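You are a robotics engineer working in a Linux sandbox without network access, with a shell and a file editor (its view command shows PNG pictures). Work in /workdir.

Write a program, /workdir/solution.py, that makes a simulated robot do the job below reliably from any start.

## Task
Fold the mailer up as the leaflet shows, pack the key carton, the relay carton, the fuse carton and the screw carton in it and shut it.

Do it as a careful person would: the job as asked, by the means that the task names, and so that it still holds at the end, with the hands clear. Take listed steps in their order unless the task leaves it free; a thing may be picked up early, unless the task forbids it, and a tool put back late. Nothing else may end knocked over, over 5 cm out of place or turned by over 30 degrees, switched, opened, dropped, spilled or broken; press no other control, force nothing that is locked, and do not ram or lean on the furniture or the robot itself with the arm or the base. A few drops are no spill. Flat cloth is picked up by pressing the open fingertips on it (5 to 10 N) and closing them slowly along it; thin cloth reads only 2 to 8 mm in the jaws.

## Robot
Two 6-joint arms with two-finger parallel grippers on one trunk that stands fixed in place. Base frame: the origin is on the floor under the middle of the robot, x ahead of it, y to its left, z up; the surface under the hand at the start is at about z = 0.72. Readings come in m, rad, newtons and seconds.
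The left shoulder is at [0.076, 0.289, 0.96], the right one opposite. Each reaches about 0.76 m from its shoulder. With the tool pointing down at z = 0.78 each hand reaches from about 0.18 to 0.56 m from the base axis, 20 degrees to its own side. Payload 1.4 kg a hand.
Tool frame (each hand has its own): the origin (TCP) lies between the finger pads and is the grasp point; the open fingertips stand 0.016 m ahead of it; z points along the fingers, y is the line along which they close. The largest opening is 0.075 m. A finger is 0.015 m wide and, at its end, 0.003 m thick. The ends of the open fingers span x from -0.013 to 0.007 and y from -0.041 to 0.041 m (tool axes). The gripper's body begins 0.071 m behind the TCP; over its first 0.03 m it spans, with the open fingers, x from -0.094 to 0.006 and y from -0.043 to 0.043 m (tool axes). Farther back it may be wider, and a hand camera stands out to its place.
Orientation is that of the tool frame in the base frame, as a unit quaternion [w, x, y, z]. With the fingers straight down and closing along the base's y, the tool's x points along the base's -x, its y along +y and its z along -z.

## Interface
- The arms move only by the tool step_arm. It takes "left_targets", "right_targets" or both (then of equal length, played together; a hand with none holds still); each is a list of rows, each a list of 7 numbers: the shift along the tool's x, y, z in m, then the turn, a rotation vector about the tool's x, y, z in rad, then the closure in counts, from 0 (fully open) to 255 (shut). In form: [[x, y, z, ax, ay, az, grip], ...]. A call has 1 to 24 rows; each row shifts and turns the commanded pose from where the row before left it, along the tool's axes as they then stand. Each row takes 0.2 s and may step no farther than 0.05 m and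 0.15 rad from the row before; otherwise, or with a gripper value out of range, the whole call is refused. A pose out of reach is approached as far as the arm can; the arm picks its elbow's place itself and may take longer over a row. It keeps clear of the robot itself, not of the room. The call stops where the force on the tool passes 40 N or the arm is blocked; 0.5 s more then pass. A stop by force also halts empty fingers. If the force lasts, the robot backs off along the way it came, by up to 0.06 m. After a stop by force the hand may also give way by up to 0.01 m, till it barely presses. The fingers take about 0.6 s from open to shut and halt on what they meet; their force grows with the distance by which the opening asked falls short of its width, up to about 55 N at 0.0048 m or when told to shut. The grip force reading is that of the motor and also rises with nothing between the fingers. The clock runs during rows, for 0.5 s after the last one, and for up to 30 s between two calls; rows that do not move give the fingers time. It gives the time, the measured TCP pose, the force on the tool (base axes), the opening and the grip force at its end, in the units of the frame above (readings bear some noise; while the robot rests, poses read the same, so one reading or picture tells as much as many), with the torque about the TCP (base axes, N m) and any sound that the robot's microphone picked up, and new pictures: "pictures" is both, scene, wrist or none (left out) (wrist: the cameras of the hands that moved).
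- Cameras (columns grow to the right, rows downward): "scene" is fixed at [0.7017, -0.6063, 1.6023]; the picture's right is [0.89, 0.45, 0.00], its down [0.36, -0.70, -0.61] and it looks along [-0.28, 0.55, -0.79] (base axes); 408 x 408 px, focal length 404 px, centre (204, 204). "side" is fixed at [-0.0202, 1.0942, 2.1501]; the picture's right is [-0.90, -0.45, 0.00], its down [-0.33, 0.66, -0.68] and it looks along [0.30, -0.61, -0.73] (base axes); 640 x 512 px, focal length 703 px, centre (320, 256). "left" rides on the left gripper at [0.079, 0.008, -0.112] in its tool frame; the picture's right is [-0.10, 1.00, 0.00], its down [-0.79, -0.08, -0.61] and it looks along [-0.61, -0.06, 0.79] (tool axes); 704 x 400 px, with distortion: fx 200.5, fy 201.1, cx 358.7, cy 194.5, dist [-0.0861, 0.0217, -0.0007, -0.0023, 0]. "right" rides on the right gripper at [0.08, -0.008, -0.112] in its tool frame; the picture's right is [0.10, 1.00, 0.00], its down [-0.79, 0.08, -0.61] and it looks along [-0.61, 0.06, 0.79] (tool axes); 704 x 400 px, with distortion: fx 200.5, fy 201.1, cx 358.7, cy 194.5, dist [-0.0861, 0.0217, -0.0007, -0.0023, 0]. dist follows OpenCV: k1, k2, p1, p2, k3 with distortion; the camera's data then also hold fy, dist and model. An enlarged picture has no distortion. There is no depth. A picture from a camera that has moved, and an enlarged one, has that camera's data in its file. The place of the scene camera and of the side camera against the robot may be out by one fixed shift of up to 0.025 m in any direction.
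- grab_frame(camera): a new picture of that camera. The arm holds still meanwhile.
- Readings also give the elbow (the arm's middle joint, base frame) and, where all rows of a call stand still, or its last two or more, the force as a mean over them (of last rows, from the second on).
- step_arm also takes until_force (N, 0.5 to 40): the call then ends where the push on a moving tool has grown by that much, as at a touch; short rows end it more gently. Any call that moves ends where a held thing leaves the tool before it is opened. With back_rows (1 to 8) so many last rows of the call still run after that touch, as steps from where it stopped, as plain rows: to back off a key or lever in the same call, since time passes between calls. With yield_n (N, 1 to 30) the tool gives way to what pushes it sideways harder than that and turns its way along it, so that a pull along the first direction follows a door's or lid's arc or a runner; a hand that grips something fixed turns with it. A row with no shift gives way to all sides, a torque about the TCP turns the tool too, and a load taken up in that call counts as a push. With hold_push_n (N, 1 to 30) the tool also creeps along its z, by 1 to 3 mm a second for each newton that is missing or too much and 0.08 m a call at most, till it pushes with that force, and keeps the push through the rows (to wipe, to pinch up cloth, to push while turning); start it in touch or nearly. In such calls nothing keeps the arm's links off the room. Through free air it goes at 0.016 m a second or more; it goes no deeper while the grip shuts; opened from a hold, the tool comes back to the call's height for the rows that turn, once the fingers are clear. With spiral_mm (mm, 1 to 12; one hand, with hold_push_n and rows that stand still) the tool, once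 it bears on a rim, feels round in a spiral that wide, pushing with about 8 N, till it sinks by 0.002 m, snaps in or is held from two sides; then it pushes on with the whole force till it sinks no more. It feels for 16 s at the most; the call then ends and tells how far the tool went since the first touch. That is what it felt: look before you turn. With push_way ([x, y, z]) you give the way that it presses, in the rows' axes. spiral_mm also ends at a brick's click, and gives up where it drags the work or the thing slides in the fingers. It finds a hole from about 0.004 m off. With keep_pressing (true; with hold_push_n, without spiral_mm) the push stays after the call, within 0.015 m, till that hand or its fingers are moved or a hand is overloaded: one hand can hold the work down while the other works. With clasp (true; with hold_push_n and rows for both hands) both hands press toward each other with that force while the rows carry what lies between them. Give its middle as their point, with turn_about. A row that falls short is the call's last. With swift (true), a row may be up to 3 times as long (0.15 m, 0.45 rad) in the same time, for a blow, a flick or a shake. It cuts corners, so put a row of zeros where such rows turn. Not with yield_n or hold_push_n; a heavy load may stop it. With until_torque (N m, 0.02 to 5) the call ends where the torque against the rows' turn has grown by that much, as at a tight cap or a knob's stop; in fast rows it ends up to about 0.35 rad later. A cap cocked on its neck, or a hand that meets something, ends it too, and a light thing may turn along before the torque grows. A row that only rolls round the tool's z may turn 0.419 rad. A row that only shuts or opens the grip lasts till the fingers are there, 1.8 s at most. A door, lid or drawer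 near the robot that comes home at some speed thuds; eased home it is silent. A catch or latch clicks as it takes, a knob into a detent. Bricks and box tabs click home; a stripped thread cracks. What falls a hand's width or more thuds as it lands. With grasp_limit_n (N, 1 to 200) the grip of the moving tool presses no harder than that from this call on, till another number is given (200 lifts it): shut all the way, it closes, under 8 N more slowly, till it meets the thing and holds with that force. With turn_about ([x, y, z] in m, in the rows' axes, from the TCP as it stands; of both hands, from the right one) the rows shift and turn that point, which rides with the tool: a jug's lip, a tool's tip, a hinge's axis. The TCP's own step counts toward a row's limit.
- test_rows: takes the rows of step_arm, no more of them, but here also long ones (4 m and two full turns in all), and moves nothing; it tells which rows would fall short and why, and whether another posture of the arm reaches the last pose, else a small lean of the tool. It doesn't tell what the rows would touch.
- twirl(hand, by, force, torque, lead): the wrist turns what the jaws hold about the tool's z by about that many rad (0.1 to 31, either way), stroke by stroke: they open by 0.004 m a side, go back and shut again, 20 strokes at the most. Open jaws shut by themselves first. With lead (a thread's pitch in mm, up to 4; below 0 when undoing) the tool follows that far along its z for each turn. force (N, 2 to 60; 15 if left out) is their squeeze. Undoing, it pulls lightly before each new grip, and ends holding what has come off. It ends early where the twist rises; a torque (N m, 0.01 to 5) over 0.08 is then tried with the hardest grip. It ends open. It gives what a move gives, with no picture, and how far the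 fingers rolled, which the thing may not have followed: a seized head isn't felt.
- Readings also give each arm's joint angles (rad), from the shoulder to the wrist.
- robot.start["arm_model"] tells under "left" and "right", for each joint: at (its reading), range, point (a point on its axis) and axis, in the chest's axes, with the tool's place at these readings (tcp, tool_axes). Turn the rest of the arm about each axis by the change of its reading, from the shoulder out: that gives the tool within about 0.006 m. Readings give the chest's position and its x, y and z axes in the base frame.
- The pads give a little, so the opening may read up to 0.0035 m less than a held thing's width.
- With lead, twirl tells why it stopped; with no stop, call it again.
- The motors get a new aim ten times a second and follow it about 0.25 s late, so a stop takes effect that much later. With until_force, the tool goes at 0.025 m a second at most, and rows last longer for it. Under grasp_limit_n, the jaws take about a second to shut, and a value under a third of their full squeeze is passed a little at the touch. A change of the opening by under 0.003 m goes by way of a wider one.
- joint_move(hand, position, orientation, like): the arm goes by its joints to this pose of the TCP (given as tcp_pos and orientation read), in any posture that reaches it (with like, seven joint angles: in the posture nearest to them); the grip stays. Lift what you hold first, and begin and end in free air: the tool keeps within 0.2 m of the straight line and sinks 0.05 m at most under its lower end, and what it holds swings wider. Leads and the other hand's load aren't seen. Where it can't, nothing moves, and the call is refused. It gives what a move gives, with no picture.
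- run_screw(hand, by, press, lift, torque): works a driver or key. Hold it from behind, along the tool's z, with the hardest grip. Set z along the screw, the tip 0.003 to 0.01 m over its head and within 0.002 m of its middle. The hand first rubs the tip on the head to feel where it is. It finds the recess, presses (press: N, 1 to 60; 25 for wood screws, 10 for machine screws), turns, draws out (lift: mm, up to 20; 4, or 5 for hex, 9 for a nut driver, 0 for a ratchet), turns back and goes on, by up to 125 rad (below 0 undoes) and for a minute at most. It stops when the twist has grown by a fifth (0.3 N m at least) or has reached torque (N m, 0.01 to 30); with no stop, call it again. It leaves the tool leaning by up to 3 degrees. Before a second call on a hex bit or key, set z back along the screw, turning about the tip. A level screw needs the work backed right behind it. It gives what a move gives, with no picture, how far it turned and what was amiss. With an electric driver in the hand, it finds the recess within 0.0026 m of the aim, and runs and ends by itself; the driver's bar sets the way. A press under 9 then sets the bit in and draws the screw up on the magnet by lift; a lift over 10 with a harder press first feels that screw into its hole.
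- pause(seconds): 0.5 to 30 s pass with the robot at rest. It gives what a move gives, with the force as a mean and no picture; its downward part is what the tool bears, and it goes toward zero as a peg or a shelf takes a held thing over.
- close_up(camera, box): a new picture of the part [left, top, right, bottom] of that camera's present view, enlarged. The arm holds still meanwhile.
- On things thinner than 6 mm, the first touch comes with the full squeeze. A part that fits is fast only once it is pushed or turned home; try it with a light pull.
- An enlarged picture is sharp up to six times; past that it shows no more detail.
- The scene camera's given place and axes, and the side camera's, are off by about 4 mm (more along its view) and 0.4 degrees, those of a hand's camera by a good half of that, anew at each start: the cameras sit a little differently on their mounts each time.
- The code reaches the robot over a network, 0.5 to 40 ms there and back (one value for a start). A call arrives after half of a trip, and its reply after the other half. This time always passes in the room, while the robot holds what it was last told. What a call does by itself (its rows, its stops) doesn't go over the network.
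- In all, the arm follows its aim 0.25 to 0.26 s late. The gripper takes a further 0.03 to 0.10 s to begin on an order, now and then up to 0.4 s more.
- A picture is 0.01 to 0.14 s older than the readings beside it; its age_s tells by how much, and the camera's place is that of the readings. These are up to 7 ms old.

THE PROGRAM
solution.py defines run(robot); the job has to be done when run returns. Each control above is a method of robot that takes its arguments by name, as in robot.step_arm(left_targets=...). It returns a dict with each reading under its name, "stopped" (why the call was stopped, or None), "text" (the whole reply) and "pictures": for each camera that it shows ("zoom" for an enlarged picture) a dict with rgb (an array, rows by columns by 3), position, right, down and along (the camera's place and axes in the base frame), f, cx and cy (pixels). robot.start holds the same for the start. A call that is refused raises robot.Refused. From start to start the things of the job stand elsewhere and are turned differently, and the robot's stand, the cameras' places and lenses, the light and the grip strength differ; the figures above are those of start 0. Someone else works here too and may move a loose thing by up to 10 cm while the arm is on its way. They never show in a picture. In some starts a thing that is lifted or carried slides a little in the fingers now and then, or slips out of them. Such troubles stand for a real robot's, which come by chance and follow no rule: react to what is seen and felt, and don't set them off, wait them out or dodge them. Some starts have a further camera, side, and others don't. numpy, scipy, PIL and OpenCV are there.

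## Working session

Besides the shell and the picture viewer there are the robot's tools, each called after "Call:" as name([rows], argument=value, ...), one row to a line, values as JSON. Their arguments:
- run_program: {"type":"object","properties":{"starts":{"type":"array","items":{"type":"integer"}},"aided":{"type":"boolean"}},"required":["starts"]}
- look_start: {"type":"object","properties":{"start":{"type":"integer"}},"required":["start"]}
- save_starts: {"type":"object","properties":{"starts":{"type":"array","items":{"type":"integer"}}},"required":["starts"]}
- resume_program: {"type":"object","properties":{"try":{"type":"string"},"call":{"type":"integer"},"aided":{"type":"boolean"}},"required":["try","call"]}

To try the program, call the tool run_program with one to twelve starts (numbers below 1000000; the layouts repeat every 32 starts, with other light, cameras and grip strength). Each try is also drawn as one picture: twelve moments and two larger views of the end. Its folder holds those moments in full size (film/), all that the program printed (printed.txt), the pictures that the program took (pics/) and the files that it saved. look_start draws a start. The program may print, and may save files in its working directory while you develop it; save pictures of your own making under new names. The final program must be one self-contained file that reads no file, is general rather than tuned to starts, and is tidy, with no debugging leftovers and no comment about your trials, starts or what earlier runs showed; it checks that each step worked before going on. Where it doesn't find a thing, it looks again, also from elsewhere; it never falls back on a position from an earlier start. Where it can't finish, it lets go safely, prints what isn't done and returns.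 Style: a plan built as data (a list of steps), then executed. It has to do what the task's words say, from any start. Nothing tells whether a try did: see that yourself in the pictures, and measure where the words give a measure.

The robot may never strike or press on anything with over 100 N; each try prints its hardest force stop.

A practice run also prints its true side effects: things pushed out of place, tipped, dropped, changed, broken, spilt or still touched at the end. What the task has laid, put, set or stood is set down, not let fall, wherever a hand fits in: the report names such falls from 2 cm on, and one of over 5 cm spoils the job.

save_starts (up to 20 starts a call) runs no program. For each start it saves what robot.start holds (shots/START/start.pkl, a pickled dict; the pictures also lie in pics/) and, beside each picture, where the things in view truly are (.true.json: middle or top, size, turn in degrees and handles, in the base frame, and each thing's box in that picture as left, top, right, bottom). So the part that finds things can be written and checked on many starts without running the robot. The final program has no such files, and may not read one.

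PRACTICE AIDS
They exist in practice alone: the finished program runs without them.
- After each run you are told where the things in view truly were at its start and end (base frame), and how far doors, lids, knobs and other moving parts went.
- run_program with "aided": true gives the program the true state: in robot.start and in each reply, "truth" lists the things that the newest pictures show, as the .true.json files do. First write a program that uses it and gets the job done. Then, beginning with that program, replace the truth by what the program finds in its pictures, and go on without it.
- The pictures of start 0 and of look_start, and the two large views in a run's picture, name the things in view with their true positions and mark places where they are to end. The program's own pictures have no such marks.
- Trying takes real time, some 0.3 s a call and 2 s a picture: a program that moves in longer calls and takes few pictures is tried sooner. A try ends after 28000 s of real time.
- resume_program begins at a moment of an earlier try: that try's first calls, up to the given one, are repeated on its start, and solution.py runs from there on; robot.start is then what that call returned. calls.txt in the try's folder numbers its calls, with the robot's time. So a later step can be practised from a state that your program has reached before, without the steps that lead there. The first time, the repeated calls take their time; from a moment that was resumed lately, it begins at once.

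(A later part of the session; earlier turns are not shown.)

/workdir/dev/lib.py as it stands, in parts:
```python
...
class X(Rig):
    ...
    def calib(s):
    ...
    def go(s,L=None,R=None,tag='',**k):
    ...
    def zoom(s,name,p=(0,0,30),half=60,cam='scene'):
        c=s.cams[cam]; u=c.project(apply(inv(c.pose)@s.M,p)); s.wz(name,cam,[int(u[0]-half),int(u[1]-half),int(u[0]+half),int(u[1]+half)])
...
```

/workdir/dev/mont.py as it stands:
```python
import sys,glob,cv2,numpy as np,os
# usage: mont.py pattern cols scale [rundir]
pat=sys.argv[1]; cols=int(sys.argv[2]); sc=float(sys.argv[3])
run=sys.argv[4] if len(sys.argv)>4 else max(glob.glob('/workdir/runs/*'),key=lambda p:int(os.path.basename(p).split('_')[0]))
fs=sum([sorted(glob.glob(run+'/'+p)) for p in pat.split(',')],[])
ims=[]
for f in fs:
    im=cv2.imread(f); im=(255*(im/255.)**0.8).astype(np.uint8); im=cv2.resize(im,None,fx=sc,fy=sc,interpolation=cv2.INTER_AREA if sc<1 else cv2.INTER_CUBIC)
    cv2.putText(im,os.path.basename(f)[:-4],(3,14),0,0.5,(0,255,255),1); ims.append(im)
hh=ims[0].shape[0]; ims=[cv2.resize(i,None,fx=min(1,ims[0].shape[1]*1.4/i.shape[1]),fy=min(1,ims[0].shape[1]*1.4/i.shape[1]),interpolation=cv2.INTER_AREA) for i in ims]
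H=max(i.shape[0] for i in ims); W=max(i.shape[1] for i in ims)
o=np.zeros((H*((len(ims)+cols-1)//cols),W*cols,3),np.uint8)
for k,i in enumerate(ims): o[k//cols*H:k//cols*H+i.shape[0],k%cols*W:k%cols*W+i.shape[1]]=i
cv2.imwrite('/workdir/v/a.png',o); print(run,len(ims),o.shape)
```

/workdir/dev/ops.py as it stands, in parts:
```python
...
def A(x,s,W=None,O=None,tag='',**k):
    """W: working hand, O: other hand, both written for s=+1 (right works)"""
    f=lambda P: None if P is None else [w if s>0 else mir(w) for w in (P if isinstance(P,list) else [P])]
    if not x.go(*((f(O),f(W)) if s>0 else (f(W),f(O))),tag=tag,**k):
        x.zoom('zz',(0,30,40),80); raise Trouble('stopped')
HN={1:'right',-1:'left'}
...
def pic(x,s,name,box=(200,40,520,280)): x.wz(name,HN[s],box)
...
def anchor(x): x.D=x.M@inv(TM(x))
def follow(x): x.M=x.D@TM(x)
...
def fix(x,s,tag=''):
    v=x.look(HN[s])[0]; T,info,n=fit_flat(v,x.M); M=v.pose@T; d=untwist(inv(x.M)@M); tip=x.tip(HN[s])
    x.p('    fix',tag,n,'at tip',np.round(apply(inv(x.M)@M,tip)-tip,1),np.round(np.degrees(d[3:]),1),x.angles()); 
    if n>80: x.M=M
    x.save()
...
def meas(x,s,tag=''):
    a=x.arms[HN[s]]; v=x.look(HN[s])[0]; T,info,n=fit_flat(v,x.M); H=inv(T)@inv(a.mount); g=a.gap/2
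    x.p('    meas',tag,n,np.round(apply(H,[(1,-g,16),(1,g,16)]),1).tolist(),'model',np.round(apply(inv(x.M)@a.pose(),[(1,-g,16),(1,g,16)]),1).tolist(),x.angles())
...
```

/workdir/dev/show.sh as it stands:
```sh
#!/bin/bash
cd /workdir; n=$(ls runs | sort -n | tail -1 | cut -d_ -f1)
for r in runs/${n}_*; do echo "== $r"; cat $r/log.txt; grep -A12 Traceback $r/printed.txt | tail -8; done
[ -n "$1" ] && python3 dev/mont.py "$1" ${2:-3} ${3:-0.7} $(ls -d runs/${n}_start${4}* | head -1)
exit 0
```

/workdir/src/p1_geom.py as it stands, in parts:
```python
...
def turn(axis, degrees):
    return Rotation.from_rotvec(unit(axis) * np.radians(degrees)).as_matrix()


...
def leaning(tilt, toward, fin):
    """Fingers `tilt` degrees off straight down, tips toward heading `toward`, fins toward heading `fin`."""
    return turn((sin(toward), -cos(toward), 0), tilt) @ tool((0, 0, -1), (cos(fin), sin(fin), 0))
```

Call:
run_program(starts=[28,4,10], aided=true)

```text
start 28: the program ran to its end; ended at 110 s after 64 calls; force stops 0; side effects: none; picture: runs/046_start28/film.png
truly, at the start (base frame, m): mailer middle [0.373, -0.12, 0.721], turned -91.0 degrees; key carton middle [0.305, 0.154, 0.728], turned -101.0 degrees; mailer inside top [0.377, -0.12, 0.723], turned -91.0 degrees; relay carton middle [0.5, 0.094, 0.73], turned -6.0 degrees; fuse carton middle [0.466, -0.332, 0.728], turned -17.0 degrees; screw carton middle [0.334, -0.416, 0.728], turned -169.0 degrees; mailer left front ear middle [0.283, 0.009, 0.721], turned to -0.0 degrees (shut 90.0, open 0.0); mailer left outer wall middle [0.375, 0.015, 0.721], turned to 0.0 degrees (shut 90.0, open 0.0); mailer left wall top middle [0.376, 0.05, 0.721], turned to 0.0 degrees (shut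 90.0, open 0.0); mailer right front ear middle [0.28, -0.246, 0.721], turned to -0.0 degrees (shut 90.0, open 0.0); mailer front wall middle [0.28, -0.119, 0.721], turned to 0.0 degrees (shut 90.0, open 0.0); mailer right outer wall middle [0.371, -0.255, 0.721], turned to 0.0 degrees (shut 90.0, open 0.0); mailer left inner wall middle [0.376, 0.084, 0.721], turned to 0.0 degrees (shut 90.0, open 0.0); mailer right wall top middle [0.371, -0.29, 0.721], turned to 0.0 degrees (shut 90.0, open 0.0); mailer right inner wall middle [0.37, -0.324, 0.721], turned to 0.0 degrees (shut 90.0, open 0.0); mailer right back ear middle [0.463, -0.249, 0.721], turned to 0.0 degrees (shut 90.0, open 0.0)
truly, at the end (base frame, m): mailer middle [0.371, -0.118, 0.722], turned -90.0 degrees; key carton middle [0.305, 0.154, 0.728], turned -101.0 degrees; mailer inside top [0.375, -0.118, 0.723], turned -90.0 degrees; relay carton middle [0.5, 0.094, 0.73], turned -6.0 degrees; fuse carton middle [0.466, -0.332, 0.728], turned -17.0 degrees; screw carton middle [0.334, -0.416, 0.728], turned -169.0 degrees; mailer left inner wall middle [0.373, 0.086, 0.726], turned to 6.3 degrees (shut 90.0, open 0.0); mailer right inner wall middle [0.369, -0.322, 0.725], turned to 6.2 degrees (shut 90.0, open 0.0); mailer left wall top middle [0.373, 0.051, 0.722], turned to 1.3 degrees (shut 90.0, open 0.0); mailer right wall top middle [0.37, -0.288, 0.722], turned to 1.0 degrees (shut 90.0, open 0.0); mailer left outer wall middle [0.372, 0.017, 0.722], turned to -0.0 degrees (shut 90.0, open 0.0); mailer right outer wall middle [0.37, -0.253, 0.721], turned to 0.0 degrees (shut 90.0, open 0.0); mailer left front ear middle [0.281, 0.01, 0.722], turned to 0.0 degrees (shut 90.0, open 0.0);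 mailer right front ear middle [0.278, -0.245, 0.722], turned to 0.0 degrees (shut 90.0, open 0.0); mailer right back ear middle [0.462, -0.247, 0.722], turned to 0.2 degrees (shut 90.0, open 0.0); mailer left back ear middle [0.464, 0.008, 0.722], turned to 0.1 degrees (shut 90.0, open 0.0)
truly, parts that move: mailer left front ear turns from 90 (shut) to 0 (open) degrees: -0 at the start, -0 to -0 on the way, 0 at the end; mailer left outer wall turns from 90 (shut) to 0 (open) degrees: 0 at the start, -0.2 to 0 on the way, -0 at the end; mailer left wall top turns from 90 (shut) to 0 (open) degrees: 0 at the start, 0 to 12.3 on the way, 1.3 at the end; mailer right front ear turns from 90 (shut) to 0 (open) degrees: -0 at the start, -0 to -0 on the way, 0 at the end; mailer front wall turns from 90 (shut) to 0 (open) degrees: 0 at the start, 0 to 5.1 on the way, 0 at the end; mailer right outer wall turns from 90 (shut) to 0 (open) degrees: 0 at the start, -0.2 to 0.2 on the way, 0 at the end; mailer left inner wall turns from 90 (shut) to 0 (open) degrees: 0 at the start, 0 to 26.1 on the way, 6.3 at the end; mailer right wall top turns from 90 (shut) to 0 (open) degrees: 0 at the start, 0 to 12.7 on the way, 1 at the end

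start 4: the program ran to its end; ended at 112 s after 64 calls; force stops 0; side effects: none; picture: runs/046_start4/film.png
truly, at the start (base frame, m): mailer middle [0.416, -0.079, 0.721], turned -95.0 degrees; key carton middle [0.417, 0.318, 0.728], turned -143.0 degrees; mailer inside top [0.42, -0.079, 0.723], turned -95.0 degrees; relay carton middle [0.53, 0.238, 0.73], turned -26.0 degrees; fuse carton middle [0.547, -0.324, 0.728], turned 35.0 degrees; screw carton middle [0.354, -0.48, 0.728], turned -142.0 degrees; mailer left front ear middle [0.335, 0.056, 0.721], turned to -0.0 degrees (shut 90.0, open 0.0); mailer front wall middle [0.323, -0.071, 0.721], turned to 0.0 degrees (shut 90.0, open 0.0); mailer left outer wall middle [0.427, 0.056, 0.721], turned to 0.0 degrees (shut 90.0, open 0.0); mailer left wall top middle [0.43, 0.091, 0.721], turned to 0.0 degrees (shut 90.0, open 0.0); mailer right front ear middle [0.314, -0.198, 0.721], turned to -0.0 degrees (shut 90.0, open 0.0); mailer left inner wall middle [0.433, 0.125, 0.721], turned to 0.0 degrees (shut 90.0, open 0.0); mailer right outer wall middle [0.405, -0.213, 0.721], turned to 0.0 degrees (shut 90.0, open 0.0); mailer right wall top middle [0.402, -0.248, 0.721], turned to 0.0 degrees (shut 90.0, open 0.0); mailer right inner wall middle [0.399, -0.282, 0.721], turned to 0.0 degrees (shut 90.0, open 0.0); mailer left back ear middle [0.518, 0.041, 0.721], turned to 0.0 degrees (shut 90.0, open 0.0)
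truly, at the end (base frame, m): mailer middle [0.415, -0.074, 0.722], turned -94.0 degrees; key carton middle [0.417, 0.318, 0.728], turned -143.0 degrees; mailer inside top [0.419, -0.075, 0.723], turned -94.0 degrees; relay carton middle [0.53, 0.238, 0.73], turned -26.0 degrees; fuse carton middle [0.547, -0.324, 0.728], turned 35.0 degrees; screw carton middle [0.354, -0.48, 0.728], turned -142.0 degrees; mailer left inner wall middle [0.43, 0.129, 0.726], turned to 6.3 degrees (shut 90.0, open 0.0); mailer right inner wall middle [0.4, -0.277, 0.727], turned to 10.5 degrees (shut 90.0, open 0.0); mailer left wall top middle [0.428, 0.095, 0.722], turned to 1.1 degrees (shut 90.0, open 0.0); mailer right wall top middle [0.402, -0.244, 0.722], turned to 0.3 degrees (shut 90.0, open 0.0); mailer left outer wall middle [0.425, 0.06, 0.722], turned to -0.0 degrees (shut 90.0, open 0.0); mailer right outer wall middle [0.405, -0.209, 0.722], turned to -0.0 degrees (shut 90.0, open 0.0); mailer left front ear middle [0.334, 0.059, 0.729], turned to -0.0 degrees (shut 90.0, open 0.0); mailer right front ear middle [0.315, -0.195, 0.729], turned to 0.0 degrees (shut 90.0, open 0.0); mailer right back ear middle [0.497, -0.208, 0.722], turned to 0.2 degrees (shut 90.0, open 0.0); mailer left back ear middle [0.516, 0.046, 0.722], turned to 0.0 degrees (shut 90.0, open 0.0)
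truly, parts that move: mailer left front ear turns from 90 (shut) to 0 (open) degrees: -0 at the start, -0 to -0 on the way, -0 at the end; mailer front wall turns from 90 (shut) to 0 (open) degrees: 0 at the start, 0 to 40.5 on the way, 14.7 at the end; mailer left outer wall turns from 90 (shut) to 0 (open) degrees: 0 at the start, -0.1 to 0 on the way, -0 at the end; mailer left wall top turns from 90 (shut) to 0 (open) degrees: 0 at the start, 0 to 13.1 on the way, 1.1 at the end; mailer right front ear turns from 90 (shut) to 0 (open) degrees: -0 at the start, -0 to -0 on the way, 0 at the end; mailer left inner wall turns from 90 (shut) to 0 (open) degrees: 0 at the start, 0 to 25.2 on the way, 6.3 at the end; mailer right outer wall turns from 90 (shut) to 0 (open) degrees: 0 at the start, -0.2 to 0.2 on the way, -0 at the end; mailer right wall top turns from 90 (shut) to 0 (open) degrees: 0 at the start, 0 to 5.1 on the way, 0.3 at the end

start 10: the program ran to its end; ended at 98 s after 57 calls; force stops 0; side effects: none; picture: runs/046_start10/film.png
truly, at the start (base frame, m): mailer middle [0.415, -0.019, 0.721], turned -94.0 degrees; key carton middle [0.373, 0.353, 0.728], turned -39.0 degrees; mailer inside top [0.419, -0.019, 0.723], turned -94.0 degrees; relay carton middle [0.602, 0.263, 0.73], turned -55.0 degrees; fuse carton middle [0.545, -0.371, 0.728], turned -46.0 degrees; screw carton middle [0.38, -0.424, 0.728], turned -112.0 degrees; mailer right wall top middle [0.404, -0.189, 0.721], turned to 0.0 degrees (shut 90.0, open 0.0); mailer right front ear middle [0.315, -0.14, 0.721], turned to -0.0 degrees (shut 90.0, open 0.0); mailer right inner wall middle [0.402, -0.223, 0.721], turned to 0.0 degrees (shut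 90.0, open 0.0); mailer right outer wall middle [0.406, -0.154, 0.721], turned to 0.0 degrees (shut 90.0, open 0.0); mailer left front ear middle [0.331, 0.114, 0.721], turned to -0.0 degrees (shut 90.0, open 0.0); mailer right back ear middle [0.498, -0.152, 0.721], turned to 0.0 degrees (shut 90.0, open 0.0); mailer front wall middle [0.322, -0.013, 0.721], turned to 0.0 degrees (shut 90.0, open 0.0); mailer left outer wall middle [0.423, 0.116, 0.721], turned to 0.0 degrees (shut 90.0, open 0.0); mailer left wall top middle [0.425, 0.151, 0.721], turned to 0.0 degrees (shut 90.0, open 0.0); mailer back wall middle [0.508, -0.025, 0.721], turned to -0.0 degrees (shut 90.0, open 0.0)
truly, at the end (base frame, m): mailer middle [0.413, -0.017, 0.722], turned -94.0 degrees; key carton middle [0.373, 0.353, 0.728], turned -39.0 degrees; mailer inside top [0.417, -0.018, 0.723], turned -94.0 degrees; relay carton middle [0.602, 0.263, 0.73], turned -55.0 degrees; fuse carton middle [0.545, -0.371, 0.728], turned -46.0 degrees; screw carton middle [0.38, -0.424, 0.728], turned -112.0 degrees; mailer right inner wall middle [0.399, -0.22, 0.727], turned to 9.1 degrees (shut 90.0, open 0.0); mailer left inner wall middle [0.427, 0.186, 0.726], turned to 6.4 degrees (shut 90.0, open 0.0); mailer left wall top middle [0.425, 0.152, 0.722], turned to 1.1 degrees (shut 90.0, open 0.0); mailer right wall top middle [0.401, -0.187, 0.722], turned to 0.9 degrees (shut 90.0, open 0.0); mailer left outer wall middle [0.422, 0.117, 0.721], turned to -0.0 degrees (shut 90.0, open 0.0); mailer right outer wall middle [0.404, -0.152, 0.721], turned to 0.0 degrees (shut 90.0, open 0.0); mailer left front ear middle [0.33, 0.116, 0.722], turned to 0.2 degrees (shut 90.0, open 0.0); mailer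 right front ear middle [0.313, -0.138, 0.722], turned to 0.1 degrees (shut 90.0, open 0.0); mailer right back ear middle [0.496, -0.151, 0.722], turned to 0.1 degrees (shut 90.0, open 0.0); mailer left back ear middle [0.513, 0.103, 0.722], turned to 0.0 degrees (shut 90.0, open 0.0)
truly, parts that move: mailer right wall top turns from 90 (shut) to 0 (open) degrees: 0 at the start, 0 to 6.8 on the way, 0.9 at the end; mailer right front ear turns from 90 (shut) to 0 (open) degrees: -0 at the start, -0 to 0.1 on the way, 0.1 at the end; mailer right inner wall turns from 90 (shut) to 0 (open) degrees: 0 at the start, 0 to 30.5 on the way, 9.1 at the end; mailer right outer wall turns from 90 (shut) to 0 (open) degrees: 0 at the start, -0.2 to 0.1 on the way, 0 at the end; mailer left front ear turns from 90 (shut) to 0 (open) degrees: -0 at the start, -0 to 0.2 on the way, 0.2 at the end; mailer right back ear turns from 90 (shut) to 0 (open) degrees: 0 at the start, 0 to 0.1 on the way, 0.1 at the end; mailer front wall turns from 90 (shut) to 0 (open) degrees: 0 at the start, 0 to 5.2 on the way, 0.5 at the end; mailer left outer wall turns from 90 (shut) to 0 (open) degrees: 0 at the start, -0.1 to 0 on the way, -0 at the end
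```

```bash
cd /workdir; dev/show.sh | grep -v ' over \| open \| up \|^#[0-9]*  R\|^#[0-9]*  L' | sed 's/ model.*//' | cut -c1-170
```

```text
== runs/046_start10
cal 0.76 [-8,-3] -0.1 off[13,8,-28,25,18,-17] g[-6,-4,-1,-3,5,2] off[-9,4,-19,39,-5,-53] g[-15,-10,0,-6,3,3]
#13 f L[-200,-21,139] e[0,-1,-1] F[0,0,-1] R[39,-52,110] e[-1,-1,0] F[1,-2,0] 
    fix  221 at tip [-2.9 -1.3  1.5] [ 0.   0.6 -0.4]  M[-3,8,1],0,0
#16 press R[39,-51,1] e[-1,0,-1] F[0,-3,24] 
    meas  172 [[40.5, -54.6, 2.8], [40.7, -129.4, 0.2]]
#18 pinch R[39,-51,1] e[-1,0,-1] F[-1,-4,24] gap73.0 
    meas  177 [[40.5, -55.0, 2.9], [40.8, -128.0, 0.2]]
#20 roll R[40,-52,1] e[0,-1,-1] F[-1,-9,22] gap68.5 
#21 roll R[39,-20,-16] e[-1,31,-18] F[1,-4,17] 
    zf  M[-3,8,2],0,0
#26 rw L[-199,-20,141] e[1,0,1] F[0,-1,0] R[73,197,110] e[0,0,0] F[-1,1,1] 
    fix  139 at tip [-0.4 -0.5 -0.3] [ 0.   0.2 -0.1]  M[-3,8,2],0,0
#29 press R[71,194,5] e[0,0,0] F[0,0,1] STOP row 14 (right hand): the arm was blocked (hand on something outside); the comma
    zz  M[-2,8,2],0,0
#32 ri L[-201,-21,140] e[-1,-1,0] F[0,1,0] R[163,-6,108] e[2,-6,-2] F[1,-3,1] 
    fix  321 at tip [ 0.7 -0.7  0.3] [ 0.2 -0.3 -0.3]  M[-3,6,2],0,0
#35 press R[162,-6,1] e[1,-6,-1] F[3,3,24] 
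    meas  265 [[242.2, -7.4, 0.3], [167.7, -8.3, 3.0]]
#37 pinch R[162,-7,1] e[1,-7,-1] F[3,2,23] gap68.1 
    meas  264 [[237.6, -7.6, 0.2], [169.6, -8.4, 2.8]]
#39 roll R[160,-7,1] e[-1,-7,-1] F[6,0,23] gap63.0 
#40 roll R[159,-8,-1] e[-2,-8,-3] F[8,-1,21] gap62.1 
    zri riw=9 rwt=1 M[-3,6,2],0,0
#45 li L[-162,-1,109] e[-1,-1,-1] F[-1,-2,0] R[201,-24,140] e[1,-4,0] F[0,0,-1] 
    fix  293 at tip [-0.9  1.2 -1.2] [ 0.   0.2 -0.3] riw=9 rwt=1 M[-3,8,2],0,0
#48 press L[-159,1,2] e[2,1,0] F[-3,1,23] 
    meas  258 [[-164.1, -1.3, 2.7], [-239.0, -1.7, -0.3]]
#50 pinch L[-157,1,2] e[4,1,0] F[-2,2,22] gap69.8 
    meas  261 [[-164.7, -1.3, 2.5], [-234.4, -1.8, -0.4]]
#52 roll L[-158,-1,1] e[3,-1,-1] F[-6,-2,22] gap68.0 
#53 roll L[-159,-2,-1] e[2,-2,-3] F[-8,-1,21] gap63.9 
    zli liw=6 lwt=1 riw=9 rwt=1 M[-4,8,2],0,0
== runs/046_start28
cal 0.54 [1,-2] -0.7 off[20,-2,-16,-33,22,-80] g[-6,-11,-6,-7,1,3] off[-8,-3,-17,6,16,65] g[-9,-2,3,-1,12,2]
#13 f L[-200,-21,138] e[0,-1,-2] F[0,-1,-1] R[39,-51,110] e[-1,0,0] F[0,1,1] 
    fix  206 at tip [-5.1 -0.8  0.8] [ 0.1  0.7 -0.2]  M[-2,-1,1],1,0
#16 press R[41,-53,1] e[1,-2,-1] F[0,-4,24] 
    meas  168 [[41.7, -56.2, 2.7], [41.8, -130.8, 0.2]]
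#18 pinch R[40,-52,1] e[0,-1,-1] F[-1,-3,21] gap70.2 
    meas  171 [[41.7, -56.9, 2.7], [42.0, -127.1, 0.1]]
#20 roll R[42,-55,1] e[2,-4,-1] F[0,-8,21] gap66.6 
#21 roll R[43,-29,-15] e[3,22,-17] F[3,-7,16] gap6.4 
    zf  M[-2,-2,2],1,0
#26 rw L[-199,-20,139] e[1,0,-1] F[0,1,0] R[74,195,108] e[1,-2,-2] F[1,-2,0] 
    fix  136 at tip [ 1.4  1.3 -1.4] [ 0.1  0.1 -0.2]  M[-2,-1,2],1,0
#29 press R[68,191,1] e[-5,-6,-1] F[3,-2,21] 
    meas  127 [[149.4, 195.9, 3.9], [74.6, 194.7, 6.2]]
#31 pinch R[67,191,1] e[-6,-6,-1] F[4,-3,22] gap73.1 
    meas  127 [[148.1, 196.0, 3.9], [75.1, 194.6, 6.1]]
#33 roll R[67,191,2] e[-6,-6,0] F[7,-3,21] gap69.7 
#34 roll R[73,192,-2] e[0,-5,-4] F[6,-1,18] gap49.5 
    zrw rlw=11 M[-5,-2,2],2,0
#39 ri L[-200,-21,138] e[0,-1,-2] F[1,2,-1] R[161,-2,108] e[0,-2,-2] F[0,-1,1] 
    fix  268 at tip [ 2.  -0.9 -1.3] [ 0.2 -0.4 -0.6]  M[-2,-1,2],1,0
#42 press R[159,0,2] e[-2,0,0] F[2,0,24] 
    meas  249 [[237.3, -2.6, -0.2], [163.1, -3.6, 2.7]]
#44 pinch R[159,0,2] e[-2,0,0] F[3,0,23] gap72.5 
    meas  252 [[235.9, -2.7, -0.1], [163.5, -3.6, 2.7]]
#46 roll R[159,-1,2] e[-2,-1,0] F[7,1,20] gap69.5 
#47 roll R[157,-1,1] e[-4,-1,-1] F[7,-2,22] gap66.0 
    zri riw=6 rwt=1 M[-1,-1,2],1,0
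#52 li L[-163,-1,109] e[-2,-1,-1] F[-1,-1,-2] R[200,-20,141] e[0,0,1] F[-1,0,-2] 
    fix  246 at tip [-0.6  2.  -0.6] [ 0.2  0.1 -0.7] riw=6 rwt=1 M[-2,-1,2],1,0
#55 press L[-159,-1,3] e[2,-1,1] F[-5,-1,24] 
    meas  214 [[-163.7, -1.7, 2.7], [-238.7, -2.5, -0.2]]
#57 pinch L[-159,0,4] e[2,0,2] F[-4,-1,24] gap73.3 
    meas  212 [[-164.0, -1.7, 2.7], [-237.3, -2.5, -0.1]]
#59 roll L[-158,-2,3] e[3,-2,1] F[-7,-1,23] gap68.5 
#60 roll L[-156,-4,2] e[5,-4,0] F[-9,-2,22] gap64.1 
    zli liw=6 lwt=1 riw=6 rwt=1 M[-2,-1,2],1,0
== runs/046_start4
cal 0.65 [-1,17] 3.5 off[-46,20,-34,100,23,7] g[-11,-10,6,-1,-5,2] off[44,-26,3,-66,-13,-8] g[-3,8,2,2,0,1]
#13 f L[-200,-20,141] e[0,0,1] F[0,1,-2] R[40,-52,112] e[0,-1,2] F[1,1,0] 
    fix  244 at tip [-3.6  2.1  2.6] [-0.   0.5  0.3]  M[17,2,1],-4,0
#16 press R[39,-51,2] e[-1,0,0] F[1,-2,25] 
    meas  183 [[40.8, -53.1, 2.5], [41.3, -127.8, -0.1]]
#18 pinch R[39,-51,2] e[-1,0,0] F[2,-4,24] gap67.5 
    meas  195 [[40.6, -56.6, 2.2], [41.3, -124.0, -0.3]]
#20 roll R[40,-55,1] e[0,-4,-1] F[0,-10,24] gap67.2 
#21 roll R[39,-52,0] e[-1,-1,-2] F[1,-10,22] gap64.5 
    zf F=15 M[17,2,2],-4,0
#26 rw L[-200,-20,143] e[0,0,3] F[0,0,0] R[75,195,110] e[2,-2,0] F[1,-3,0] 
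    fix  145 at tip [ 3.   1.4 -1.8] [-0.3 -0.4 -0.2]  M[17,2,2],-4,0
#29 press R[68,191,5] e[-5,-6,3] F[3,-4,24] 
    meas  142 [[149.4, 197.8, 3.5], [75.0, 196.1, 5.9]]
#31 pinch R[68,192,5] e[-5,-5,3] F[4,-3,24] gap72.9 
    meas  141 [[148.2, 197.9, 3.5], [75.4, 196.1, 5.9]]
#33 roll R[68,191,4] e[-5,-6,2] F[8,-5,24] gap69.1 
#34 roll R[73,194,1] e[0,-3,-1] F[7,-1,20] gap49.3 
    zrw rlw=10 M[14,1,2],-3,0
#39 ri L[-200,-21,139] e[0,-1,-1] F[1,2,1] R[161,-3,109] e[0,-3,-1] F[0,-2,-1] 
    fix  272 at tip [ 0.8 -2.  -0.2] [-0.2 -0.1 -0.4]  M[17,2,2],-4,0
#42 press R[159,0,4] e[-2,0,2] F[3,0,26] 
    meas  252 [[238.3, -1.4, -0.5], [164.0, -2.0, 2.4]]
#44 pinch R[159,0,4] e[-2,0,2] F[5,0,25] gap73.0 
    meas  257 [[236.9, -1.5, -0.6], [163.9, -2.0, 2.3]]
#46 roll R[159,0,4] e[-2,0,2] F[9,-2,24] gap68.4 
#47 roll R[160,-1,1] e[-1,-1,-1] F[8,-1,20] gap60.3 
    zri riw=10 M[16,2,2],-4,0
#52 li L[-161,1,109] e[0,1,-1] F[-1,-2,-1] R[199,-21,141] e[-1,-1,1] F[0,-1,0] 
    fix  248 at tip [ 0.7  1.4 -1.6] [ 0.  -0.1 -0.6] riw=10 M[17,2,2],-4,0
#55 press L[-158,1,1] e[3,1,-1] F[-3,3,22] 
    meas  213 [[-163.5, -2.7, 2.9], [-238.4, -3.8, 0.0]]
#57 pinch L[-156,0,1] e[5,0,-1] F[-3,3,22] gap69.0 
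    meas  212 [[-163.7, -2.8, 2.9], [-232.6, -3.8, 0.0]]
#59 roll L[-158,-1,0] e[3,-1,-2] F[-6,0,19] gap68.3 
#60 roll L[-157,0,-1] e[4,0,-3] F[-7,2,18] gap63.8 
    zli liw=6 lwt=1 riw=10 M[16,2,2],-4,0
```

```bash
cd /workdir; cat >> dev/ops.py <<'E'
def pinch(x,s,p,out,R0,tx=1,end=-25,near=36.5,help=6,P=11,tilt=1.6,F=20,gap=75):
    """p: where the near finger's inner face goes"""
    R=lambda t: turn((-sin(out),cos(out),0),t)@R0
    sy=np.sign(R0[:2,1]@[cos(out),sin(out)]); u=np.array([cos(out),sin(out),0]); D=np.array((0,0,-F))-u*help; M=x.M; p=np.array(p)-1.5*u[:2]
    A(x,s,to((*p,35),R(tilt),opening=gap,tip=(tx,-(gap/2+1.5)*sy,16)),tag='over',wait=2); fix(x,s)
    A(x,s,[to((*p,9),speed=10),to((*p,2.5),push=(0,0,-1),speed=3),to((*p,2.5),push=(0,0,-5)),to((*p,2),push=(0,0,-12)),to((*p,2),push=D)],tag='press',wait=2); meas(x,s)
    A(x,s,to((*p,2),push=D,opening=0),tag='pinch',wait=1,grasp_limit_n=P); meas(x,s)
    t=(tx,-(near+(gap-75)/2)*sy,16)
    A(x,s,to((*p,2),R(-.5),push=D,tip=t),spin=.006,tag='roll')
    A(x,s,to((*p,2),R(end),push=D,tip=t),spin=.04,tag='roll')
    A(x,s,to((*p,3),push=(0,0,-10),opening=75),tag='open',wait=3,grasp_limit_n=200)
    A(x,s,[to(np.array((*p,20))+u*3,speed=12),to((*p,60),R(0))],tag='up'); x.M=M
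E
cat > solution.py <<'E'
import sys; sys.path.insert(0,'/workdir/dev')
from ops import *
def run(robot):
    x=X(robot); x.calib(); anchor(x)
    def t(name,s,*a,**k):
        try:
            A(x,s,to((*a[0],110),a[2]),to((-200,-20,140),N),tag=name); pinch(x,s,*a,**k); x.pic('z'+name,HN[s]); follow(x)
            A(x,s,to((200,-20,140),N))
        except Trouble: x.go(to((-200,-20,140),N),to((200,-20,140),N),grasp_limit_n=200)
    t('f',1,(40,-51),-90,leaning(0,0,180),end=-35,near=35)
    t('ri',1,(168,0),0,N,end=-33,gap=69)
    t('li',-1,(168,0),0,N,end=-33,gap=69)
    t('b',1,(112,49),90,leaning(0,0,180),end=-45,near=35); x.zoom('zb2',(0,100,20),80)
E
```

```text
(no output)
```

Call:
run_program(starts=[28,4,10], aided=true)

```text
start 28: the program ran to its end; ended at 114 s after 63 calls; force stops 0; side effects: none; picture: runs/047_start28/film.png
truly, at the start (base frame, m): mailer middle [0.373, -0.12, 0.721], turned -91.0 degrees; key carton middle [0.305, 0.154, 0.728], turned -101.0 degrees; mailer inside top [0.377, -0.12, 0.723], turned -91.0 degrees; relay carton middle [0.5, 0.094, 0.73], turned -6.0 degrees; fuse carton middle [0.466, -0.332, 0.728], turned -17.0 degrees; screw carton middle [0.334, -0.416, 0.728], turned -169.0 degrees; mailer left front ear middle [0.283, 0.009, 0.721], turned to -0.0 degrees (shut 90.0, open 0.0); mailer left outer wall middle [0.375, 0.015, 0.721], turned to 0.0 degrees (shut 90.0, open 0.0); mailer left wall top middle [0.376, 0.05, 0.721], turned to 0.0 degrees (shut 90.0, open 0.0); mailer right front ear middle [0.28, -0.246, 0.721], turned to -0.0 degrees (shut 90.0, open 0.0); mailer front wall middle [0.28, -0.119, 0.721], turned to 0.0 degrees (shut 90.0, open 0.0); mailer right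 outer wall middle [0.371, -0.255, 0.721], turned to 0.0 degrees (shut 90.0, open 0.0); mailer left inner wall middle [0.376, 0.084, 0.721], turned to 0.0 degrees (shut 90.0, open 0.0); mailer right wall top middle [0.371, -0.29, 0.721], turned to 0.0 degrees (shut 90.0, open 0.0); mailer right inner wall middle [0.37, -0.324, 0.721], turned to 0.0 degrees (shut 90.0, open 0.0); mailer right back ear middle [0.463, -0.249, 0.721], turned to 0.0 degrees (shut 90.0, open 0.0)
truly, at the end (base frame, m): mailer middle [0.374, -0.12, 0.722], turned -91.0 degrees; key carton middle [0.305, 0.154, 0.728], turned -101.0 degrees; mailer inside top [0.378, -0.12, 0.723], turned -91.0 degrees; relay carton middle [0.5, 0.094, 0.73], turned -6.0 degrees; fuse carton middle [0.466, -0.332, 0.728], turned -17.0 degrees; screw carton middle [0.334, -0.416, 0.728], turned -169.0 degrees; mailer right inner wall middle [0.372, -0.323, 0.727], turned to 8.4 degrees (shut 90.0, open 0.0); mailer left inner wall middle [0.377, 0.084, 0.727], turned to 7.9 degrees (shut 90.0, open 0.0); mailer right wall top middle [0.372, -0.29, 0.722], turned to 1.1 degrees (shut 90.0, open 0.0); mailer left wall top middle [0.377, 0.05, 0.722], turned to 1.0 degrees (shut 90.0, open 0.0); mailer right outer wall middle [0.373, -0.255, 0.722], turned to -0.0 degrees (shut 90.0, open 0.0); mailer left outer wall middle [0.376, 0.015, 0.722], turned to 0.0 degrees (shut 90.0, open 0.0); mailer right front ear middle [0.281, -0.246, 0.724], turned to 0.0 degrees (shut 90.0, open 0.0); mailer left front ear middle [0.284, 0.009, 0.724], turned to 0.0 degrees (shut 90.0, open 0.0); mailer right back ear middle [0.464, -0.248, 0.723], turned to 0.3 degrees (shut 90.0, open 0.0); mailer left back ear middle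 [0.468, 0.006, 0.723], turned to -0.0 degrees (shut 90.0, open 0.0)
truly, parts that move: mailer left front ear turns from 90 (shut) to 0 (open) degrees: -0 at the start, -0 to -0 on the way, 0 at the end; mailer left outer wall turns from 90 (shut) to 0 (open) degrees: 0 at the start, -0.2 to 0.1 on the way, 0 at the end; mailer left wall top turns from 90 (shut) to 0 (open) degrees: 0 at the start, 0 to 8.4 on the way, 1 at the end; mailer right front ear turns from 90 (shut) to 0 (open) degrees: -0 at the start, -0 to -0 on the way, 0 at the end; mailer front wall turns from 90 (shut) to 0 (open) degrees: 0 at the start, 0 to 5 on the way, 5 at the end; mailer right outer wall turns from 90 (shut) to 0 (open) degrees: 0 at the start, -0.2 to 0.3 on the way, -0 at the end; mailer left inner wall turns from 90 (shut) to 0 (open) degrees: 0 at the start, -0.1 to 28.8 on the way, 7.9 at the end; mailer right wall top turns from 90 (shut) to 0 (open) degrees: 0 at the start, 0 to 8.1 on the way, 1.1 at the end

start 4: the program ran to its end; ended at 118 s after 65 calls; force stops 0; side effects: none; picture: runs/047_start4/film.png
truly, at the start (base frame, m): mailer middle [0.416, -0.079, 0.721], turned -95.0 degrees; key carton middle [0.417, 0.318, 0.728], turned -143.0 degrees; mailer inside top [0.42, -0.079, 0.723], turned -95.0 degrees; relay carton middle [0.53, 0.238, 0.73], turned -26.0 degrees; fuse carton middle [0.547, -0.324, 0.728], turned 35.0 degrees; screw carton middle [0.354, -0.48, 0.728], turned -142.0 degrees; mailer left front ear middle [0.335, 0.056, 0.721], turned to -0.0 degrees (shut 90.0, open 0.0); mailer front wall middle [0.323, -0.071, 0.721], turned to 0.0 degrees (shut 90.0, open 0.0); mailer left outer wall middle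 [0.427, 0.056, 0.721], turned to 0.0 degrees (shut 90.0, open 0.0); mailer left wall top middle [0.43, 0.091, 0.721], turned to 0.0 degrees (shut 90.0, open 0.0); mailer right front ear middle [0.314, -0.198, 0.721], turned to -0.0 degrees (shut 90.0, open 0.0); mailer left inner wall middle [0.433, 0.125, 0.721], turned to 0.0 degrees (shut 90.0, open 0.0); mailer right outer wall middle [0.405, -0.213, 0.721], turned to 0.0 degrees (shut 90.0, open 0.0); mailer right wall top middle [0.402, -0.248, 0.721], turned to 0.0 degrees (shut 90.0, open 0.0); mailer right inner wall middle [0.399, -0.282, 0.721], turned to 0.0 degrees (shut 90.0, open 0.0); mailer left back ear middle [0.518, 0.041, 0.721], turned to 0.0 degrees (shut 90.0, open 0.0)
truly, at the end (base frame, m): mailer middle [0.415, -0.079, 0.722], turned -95.0 degrees; key carton middle [0.417, 0.318, 0.728], turned -143.0 degrees; mailer inside top [0.419, -0.079, 0.723], turned -95.0 degrees; relay carton middle [0.53, 0.238, 0.73], turned -26.0 degrees; fuse carton middle [0.547, -0.324, 0.728], turned 35.0 degrees; screw carton middle [0.354, -0.48, 0.728], turned -142.0 degrees; mailer right inner wall middle [0.399, -0.282, 0.727], turned to 9.2 degrees (shut 90.0, open 0.0); mailer left inner wall middle [0.432, 0.124, 0.726], turned to 9.3 degrees (shut 90.0, open 0.0); mailer left wall top middle [0.429, 0.09, 0.722], turned to -0.3 degrees (shut 90.0, open 0.0); mailer right wall top middle [0.401, -0.248, 0.722], turned to 0.9 degrees (shut 90.0, open 0.0); mailer left outer wall middle [0.427, 0.055, 0.722], turned to 0.0 degrees (shut 90.0, open 0.0); mailer right outer wall middle [0.404, -0.214, 0.722], turned to 0.0 degrees (shut 90.0, open 0.0); mailer left front ear middle [0.336, 0.055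, 0.73], turned to -0.0 degrees (shut 90.0, open 0.0); mailer right front ear middle [0.315, -0.199, 0.73], turned to 0.0 degrees (shut 90.0, open 0.0); mailer right back ear middle [0.496, -0.214, 0.722], turned to 0.2 degrees (shut 90.0, open 0.0); mailer left back ear middle [0.517, 0.04, 0.722], turned to 0.1 degrees (shut 90.0, open 0.0)
truly, parts that move: mailer left front ear turns from 90 (shut) to 0 (open) degrees: -0 at the start, -0 to -0 on the way, -0 at the end; mailer front wall turns from 90 (shut) to 0 (open) degrees: 0 at the start, 0 to 42.1 on the way, 15.8 at the end; mailer left outer wall turns from 90 (shut) to 0 (open) degrees: 0 at the start, -0.2 to 0.1 on the way, 0 at the end; mailer left wall top turns from 90 (shut) to 0 (open) degrees: 0 at the start, -0.3 to 4.5 on the way, -0.3 at the end; mailer right front ear turns from 90 (shut) to 0 (open) degrees: -0 at the start, -0 to -0 on the way, 0 at the end; mailer left inner wall turns from 90 (shut) to 0 (open) degrees: 0 at the start, 0 to 31 on the way, 9.3 at the end; mailer right outer wall turns from 90 (shut) to 0 (open) degrees: 0 at the start, -0.2 to 0.1 on the way, 0 at the end; mailer right wall top turns from 90 (shut) to 0 (open) degrees: 0 at the start, 0 to 6.5 on the way, 0.9 at the end

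start 10: the program ran to its end; ended at 115 s after 63 calls; force stops 0; side effects: none; picture: runs/047_start10/film.png
truly, at the start (base frame, m): mailer middle [0.415, -0.019, 0.721], turned -94.0 degrees; key carton middle [0.373, 0.353, 0.728], turned -39.0 degrees; mailer inside top [0.419, -0.019, 0.723], turned -94.0 degrees; relay carton middle [0.602, 0.263, 0.73], turned -55.0 degrees; fuse carton middle [0.545, -0.371, 0.728], turned -46.0 degrees; screw carton middle [0.38, -0.424, 0.728], turned -112.0 degrees; mailer right wall top middle [0.404, -0.189, 0.721], turned to 0.0 degrees (shut 90.0, open 0.0); mailer right front ear middle [0.315, -0.14, 0.721], turned to -0.0 degrees (shut 90.0, open 0.0); mailer right inner wall middle [0.402, -0.223, 0.721], turned to 0.0 degrees (shut 90.0, open 0.0); mailer right outer wall middle [0.406, -0.154, 0.721], turned to 0.0 degrees (shut 90.0, open 0.0); mailer left front ear middle [0.331, 0.114, 0.721], turned to -0.0 degrees (shut 90.0, open 0.0); mailer right back ear middle [0.498, -0.152, 0.721], turned to 0.0 degrees (shut 90.0, open 0.0); mailer front wall middle [0.322, -0.013, 0.721], turned to 0.0 degrees (shut 90.0, open 0.0); mailer left outer wall middle [0.423, 0.116, 0.721], turned to 0.0 degrees (shut 90.0, open 0.0); mailer left wall top middle [0.425, 0.151, 0.721], turned to 0.0 degrees (shut 90.0, open 0.0); mailer back wall middle [0.508, -0.025, 0.721], turned to -0.0 degrees (shut 90.0, open 0.0)
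truly, at the end (base frame, m): mailer middle [0.411, -0.019, 0.722], turned -93.0 degrees; key carton middle [0.373, 0.353, 0.728], turned -39.0 degrees; mailer inside top [0.415, -0.019, 0.723], turned -93.0 degrees; relay carton middle [0.602, 0.263, 0.73], turned -55.0 degrees; fuse carton middle [0.545, -0.371, 0.728], turned -46.0 degrees; screw carton middle [0.38, -0.424, 0.728], turned -112.0 degrees; mailer right inner wall middle [0.399, -0.223, 0.727], turned to 10.4 degrees (shut 90.0, open 0.0); mailer left inner wall middle [0.423, 0.184, 0.726], turned to 7.1 degrees (shut 90.0, open 0.0); mailer right wall top middle [0.401, -0.189, 0.721], turned to 0.0 degrees (shut 90.0, open 0.0); mailer left wall top middle [0.421, 0.15, 0.722], turned to 1.0 degrees (shut 90.0, open 0.0); mailer right outer wall middle [0.403, -0.154, 0.721], turned to -0.0 degrees (shut 90.0, open 0.0); mailer left outer wall middle [0.419, 0.116, 0.721], turned to -0.0 degrees (shut 90.0, open 0.0); mailer right front ear middle [0.312, -0.141, 0.727], turned to 0.0 degrees (shut 90.0, open 0.0); mailer left front ear middle [0.328, 0.113, 0.727], turned to 0.0 degrees (shut 90.0, open 0.0); mailer right back ear middle [0.495, -0.152, 0.722], turned to 0.6 degrees (shut 90.0, open 0.0); mailer left back ear middle [0.51, 0.102, 0.722], turned to 0.0 degrees (shut 90.0, open 0.0)
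truly, parts that move: mailer right wall top turns from 90 (shut) to 0 (open) degrees: 0 at the start, -0.5 to 2.7 on the way, 0 at the end; mailer right front ear turns from 90 (shut) to 0 (open) degrees: -0 at the start, -0 to -0 on the way, 0 at the end; mailer right inner wall turns from 90 (shut) to 0 (open) degrees: 0 at the start, 0 to 32.9 on the way, 10.4 at the end; mailer right outer wall turns from 90 (shut) to 0 (open) degrees: 0 at the start, -0.1 to 0.1 on the way, -0 at the end; mailer left front ear turns from 90 (shut) to 0 (open) degrees: -0 at the start, -0 to -0 on the way, 0 at the end; mailer right back ear turns from 90 (shut) to 0 (open) degrees: 0 at the start, 0 to 0.6 on the way, 0.6 at the end; mailer front wall turns from 90 (shut) to 0 (open) degrees: 0 at the start, 0 to 11.1 on the way, 11.1 at the end; mailer left outer wall turns from 90 (shut) to 0 (open) degrees: 0 at the start, -0.2 to 0 on the way, -0 at the end
```

```bash
cd /workdir; dev/show.sh | grep -v ' over \| open \| up \|^#[0-9]*  R\|^#[0-9]*  L\| press \|fix' | sed 's/ model.*//' | cut -c1-170
```

```text
== runs/047_start10
cal 0.76 [-8,-3] -0.2 off[14,10,-31,27,19,-18] g[-8,-7,4,-2,4,2] off[-9,3,-19,38,-5,-53] g[-11,-12,2,-4,4,3]
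#13 f L[-201,-22,136] e[-1,-2,-4] F[0,0,-1] R[40,-52,109] e[0,-1,-1] F[1,-1,0] 
    meas  177 [[40.8, -53.1, 3.0], [41.0, -127.7, 0.5]]
#18 pinch R[39,-48,1] e[-1,1,-1] F[-1,-5,22] gap69.9 
    meas  176 [[40.8, -53.6, 2.9], [41.2, -123.5, 0.4]]
#20 roll R[41,-51,1] e[1,-2,-1] F[0,-8,21] gap69.8 
#21 roll R[42,-34,-9] e[2,16,-11] F[1,-4,16] gap29.7 
    zf F=11 M[-3,7,2],0,0
#26 ri L[-199,-20,138] e[1,0,-2] F[0,2,-1] R[170,-1,108] e[2,-1,-2] F[0,-2,0] 
    meas  239 [[239.4, -3.1, 0.7], [170.6, -3.2, 2.8]]
#31 pinch R[163,0,2] e[-3,0,0] F[3,1,21] gap61.7 
    meas  243 [[232.9, -3.4, 0.4], [171.2, -3.2, 3.0]]
#33 roll R[165,-1,2] e[-2,-1,0] F[6,1,22] gap61.6 
#34 roll R[164,-3,0] e[-3,-3,-2] F[7,-3,20] gap58.3 
    zri riw=10 M[-4,8,2],0,0
#39 li L[-168,0,109] e[0,0,-1] F[-2,-2,0] R[201,-21,140] e[1,-1,0] F[0,-1,1] 
    meas  242 [[-167.1, -2.0, 2.4], [-235.6, -2.0, -0.3]]
#44 pinch L[-161,1,3] e[5,1,1] F[-3,2,22] gap65.0 
    meas  247 [[-168.0, -2.1, 2.6], [-232.9, -2.2, -0.1]]
#46 roll L[-163,-1,2] e[3,-1,0] F[-6,-1,20] gap64.9 
#47 roll L[-160,-1,2] e[6,-1,0] F[-6,-1,20] gap63.1 
    zli liw=7 lwt=1 riw=10 M[-4,8,2],0,0
#52 b L[-200,-20,139] e[0,0,-1] F[1,0,0] R[110,50,109] e[-2,1,-1] F[3,-4,0] 
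    meas  195 [[112.5, 125.3, 0.6], [112.5, 51.0, 2.8]]
#57 pinch R[108,46,1] e[-4,-2,-1] F[0,4,21] gap69.6 
    meas  191 [[112.7, 121.1, 0.3], [112.5, 51.5, 2.9]]
#59 roll R[108,49,1] e[-4,1,-1] F[-1,9,19] gap69.6 
#60 roll R[109,28,-16] e[0,0,0] F[0,0,0] STOP row 21 (right hand): the arm was blocked; the commanded pose is now the measure
    zz B=1 liw=7 lwt=1 lid=-1 riw=10 M[-2,2,1],1,0
    zb2 liw=7 lwt=1 riw=10 M[-2,2,1],1,0
== runs/047_start28
cal 0.65 [0,-2] -0.7 off[20,0,-18,-30,23,-79] g[-6,-16,-2,-5,1,3] off[-8,-3,-16,6,17,64] g[-9,-5,5,0,13,2]
#13 f L[-200,-21,139] e[0,-1,-1] F[-1,-2,-1] R[39,-52,110] e[-1,-1,0] F[0,1,0] 
    meas  165 [[41.7, -54.9, 2.6], [41.9, -129.2, 0.8]]
#18 pinch R[40,-48,3] e[0,2,1] F[-2,-4,22] gap68.3 
    meas  168 [[41.8, -55.1, 2.7], [42.1, -123.4, 0.2]]
#20 roll R[41,-52,2] e[1,-2,0] F[0,-7,21] gap68.0 
#21 roll R[42,-34,-11] e[2,15,-13] F[3,-6,17] gap23.2 
    zf F=5 M[-2,1,2],1,0
#26 ri L[-199,-21,139] e[1,-1,-1] F[0,-1,-1] R[169,0,109] e[1,0,-1] F[2,-2,0] 
    meas  238 [[236.6, -2.9, -0.2], [167.7, -2.8, 2.4]]
#31 pinch R[164,0,2] e[-3,0,0] F[4,-1,23] gap67.3 
    meas  234 [[235.3, -3.0, -0.1], [168.0, -2.8, 2.5]]
#33 roll R[165,1,2] e[-2,1,0] F[7,0,21] gap64.7 
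#34 roll R[162,0,1] e[-5,0,-1] F[6,0,20] gap63.1 
    zri riw=8 rwt=1 M[-2,-1,2],1,0
#39 li L[-168,0,110] e[0,0,0] F[-2,-1,1] R[200,-19,140] e[0,1,0] F[0,0,-1] 
    meas  237 [[-168.6, -0.5, 2.5], [-237.2, -0.6, 0.1]]
#44 pinch L[-162,0,2] e[4,0,0] F[-3,-1,22] gap64.4 
    meas  237 [[-168.9, -0.5, 2.9], [-233.2, -0.7, 0.2]]
#46 roll L[-165,-1,2] e[1,-1,0] F[-7,-1,22] gap64.3 
#47 roll L[-161,-2,4] e[6,-2,2] F[-7,-2,22] gap62.9 
    zli liw=8 lwt=1 riw=8 rwt=1 M[-2,-1,2],1,0
#52 b L[-201,-21,139] e[-1,-1,-1] F[0,2,-1] R[111,48,109] e[-1,-1,-1] F[0,-1,0] 
    meas  186 [[112.9, 121.8, -1.5], [112.5, 47.2, 0.4]]
#57 pinch R[110,45,0] e[-2,-2,-2] F[-1,2,22] gap73.1 
    meas  187 [[113.0, 121.2, -1.5], [112.5, 48.1, 0.2]]
#59 roll R[108,50,0] e[-4,3,-2] F[-1,8,18] gap72.5 
#60 roll R[108,27,-15] e[0,0,0] F[0,0,1] STOP row 21 (right hand): the arm was blocked (hand on something outside); the comma
    zz B=3 F=5 liw=8 lwt=1 riw=8 rwt=1 M[-2,-2,-1],1,0
    zb2 liw=8 lwt=1 riw=8 rwt=1 M[-2,-2,-1],1,0
== runs/047_start4
cal 0.68 [-1,19] 3.6 off[-50,20,-34,101,23,5] g[-13,-14,9,0,-5,1] off[46,-23,1,-65,-11,-6] g[-6,5,0,2,1,1]
#13 f L[-201,-21,140] e[-1,-1,0] F[0,0,-2] R[40,-51,111] e[0,0,1] F[1,1,1] 
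    meas  178 [[40.9, -51.2, 2.3], [40.4, -125.8, -0.3]]
#18 pinch R[40,-48,3] e[0,1,1] F[0,-4,22] gap72.1 
    meas  182 [[40.9, -51.7, 2.2], [40.6, -123.8, -0.4]]
#20 roll R[40,-52,2] e[0,-2,0] F[0,-8,22] gap72.0 
#21 roll R[40,-49,2] e[0,1,0] F[2,-9,21] gap67.8 
    zf F=16 M[19,2,2],-4,0
#26 ri L[-200,-20,142] e[0,0,2] F[-1,0,0] R[171,-1,109] e[3,-1,-1] F[0,-2,1] 
    meas  248 [[237.8, -2.3, -0.5], [168.9, -1.9, 2.2]]
#31 pinch R[163,0,3] e[-3,0,1] F[4,-1,24] gap63.2 
    meas  251 [[232.9, -2.4, -0.4], [169.8, -1.9, 2.3]]
#33 roll R[165,0,3] e[-1,0,1] F[7,-3,23] gap63.0 
#34 roll R[164,-1,3] e[-3,-1,1] F[7,-3,23] gap61.9 
    zri riw=9 rwt=1 M[18,2,2],-4,0
#39 li L[-168,2,110] e[0,2,0] F[-1,-1,-1] R[200,-21,139] e[0,-1,-1] F[0,1,-1] 
    meas  242 [[-168.5, -1.3, 2.8], [-237.1, -1.5, 0.8]]
#44 pinch L[-161,0,-1] e[6,0,-3] F[-4,1,21] gap64.3 
    meas  240 [[-168.5, -1.3, 2.8], [-232.8, -1.5, 0.2]]
#46 roll L[-162,-1,0] e[4,-1,-2] F[-5,0,21] gap63.8 
#47 roll L[-161,0,0] e[6,0,-2] F[-6,-1,20] gap59.3 
    zli liw=9 riw=9 rwt=1 M[20,2,2],-4,0
#52 b L[-201,-21,140] e[-1,-1,0] F[0,1,0] R[110,46,109] e[-2,-3,-1] F[-1,1,0] 
    meas  181 [[111.9, 121.8, 0.6], [111.5, 47.2, 2.2]]
#57 pinch R[108,43,4] e[-4,-4,2] F[-1,2,24] gap73.8 
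    meas  194 [[112.0, 121.0, 0.4], [111.4, 47.3, 2.2]]
#59 roll R[108,47,4] e[-4,0,2] F[0,7,20] gap73.3 
#60 roll R[111,20,-17] e[-1,-28,-19] F[-2,1,22] 
    zb liw=9 riw=9 rwt=1 M[19,1,2],-4,0
    zb2 liw=9 riw=9 rwt=1 M[18,2,2],-4,0
```

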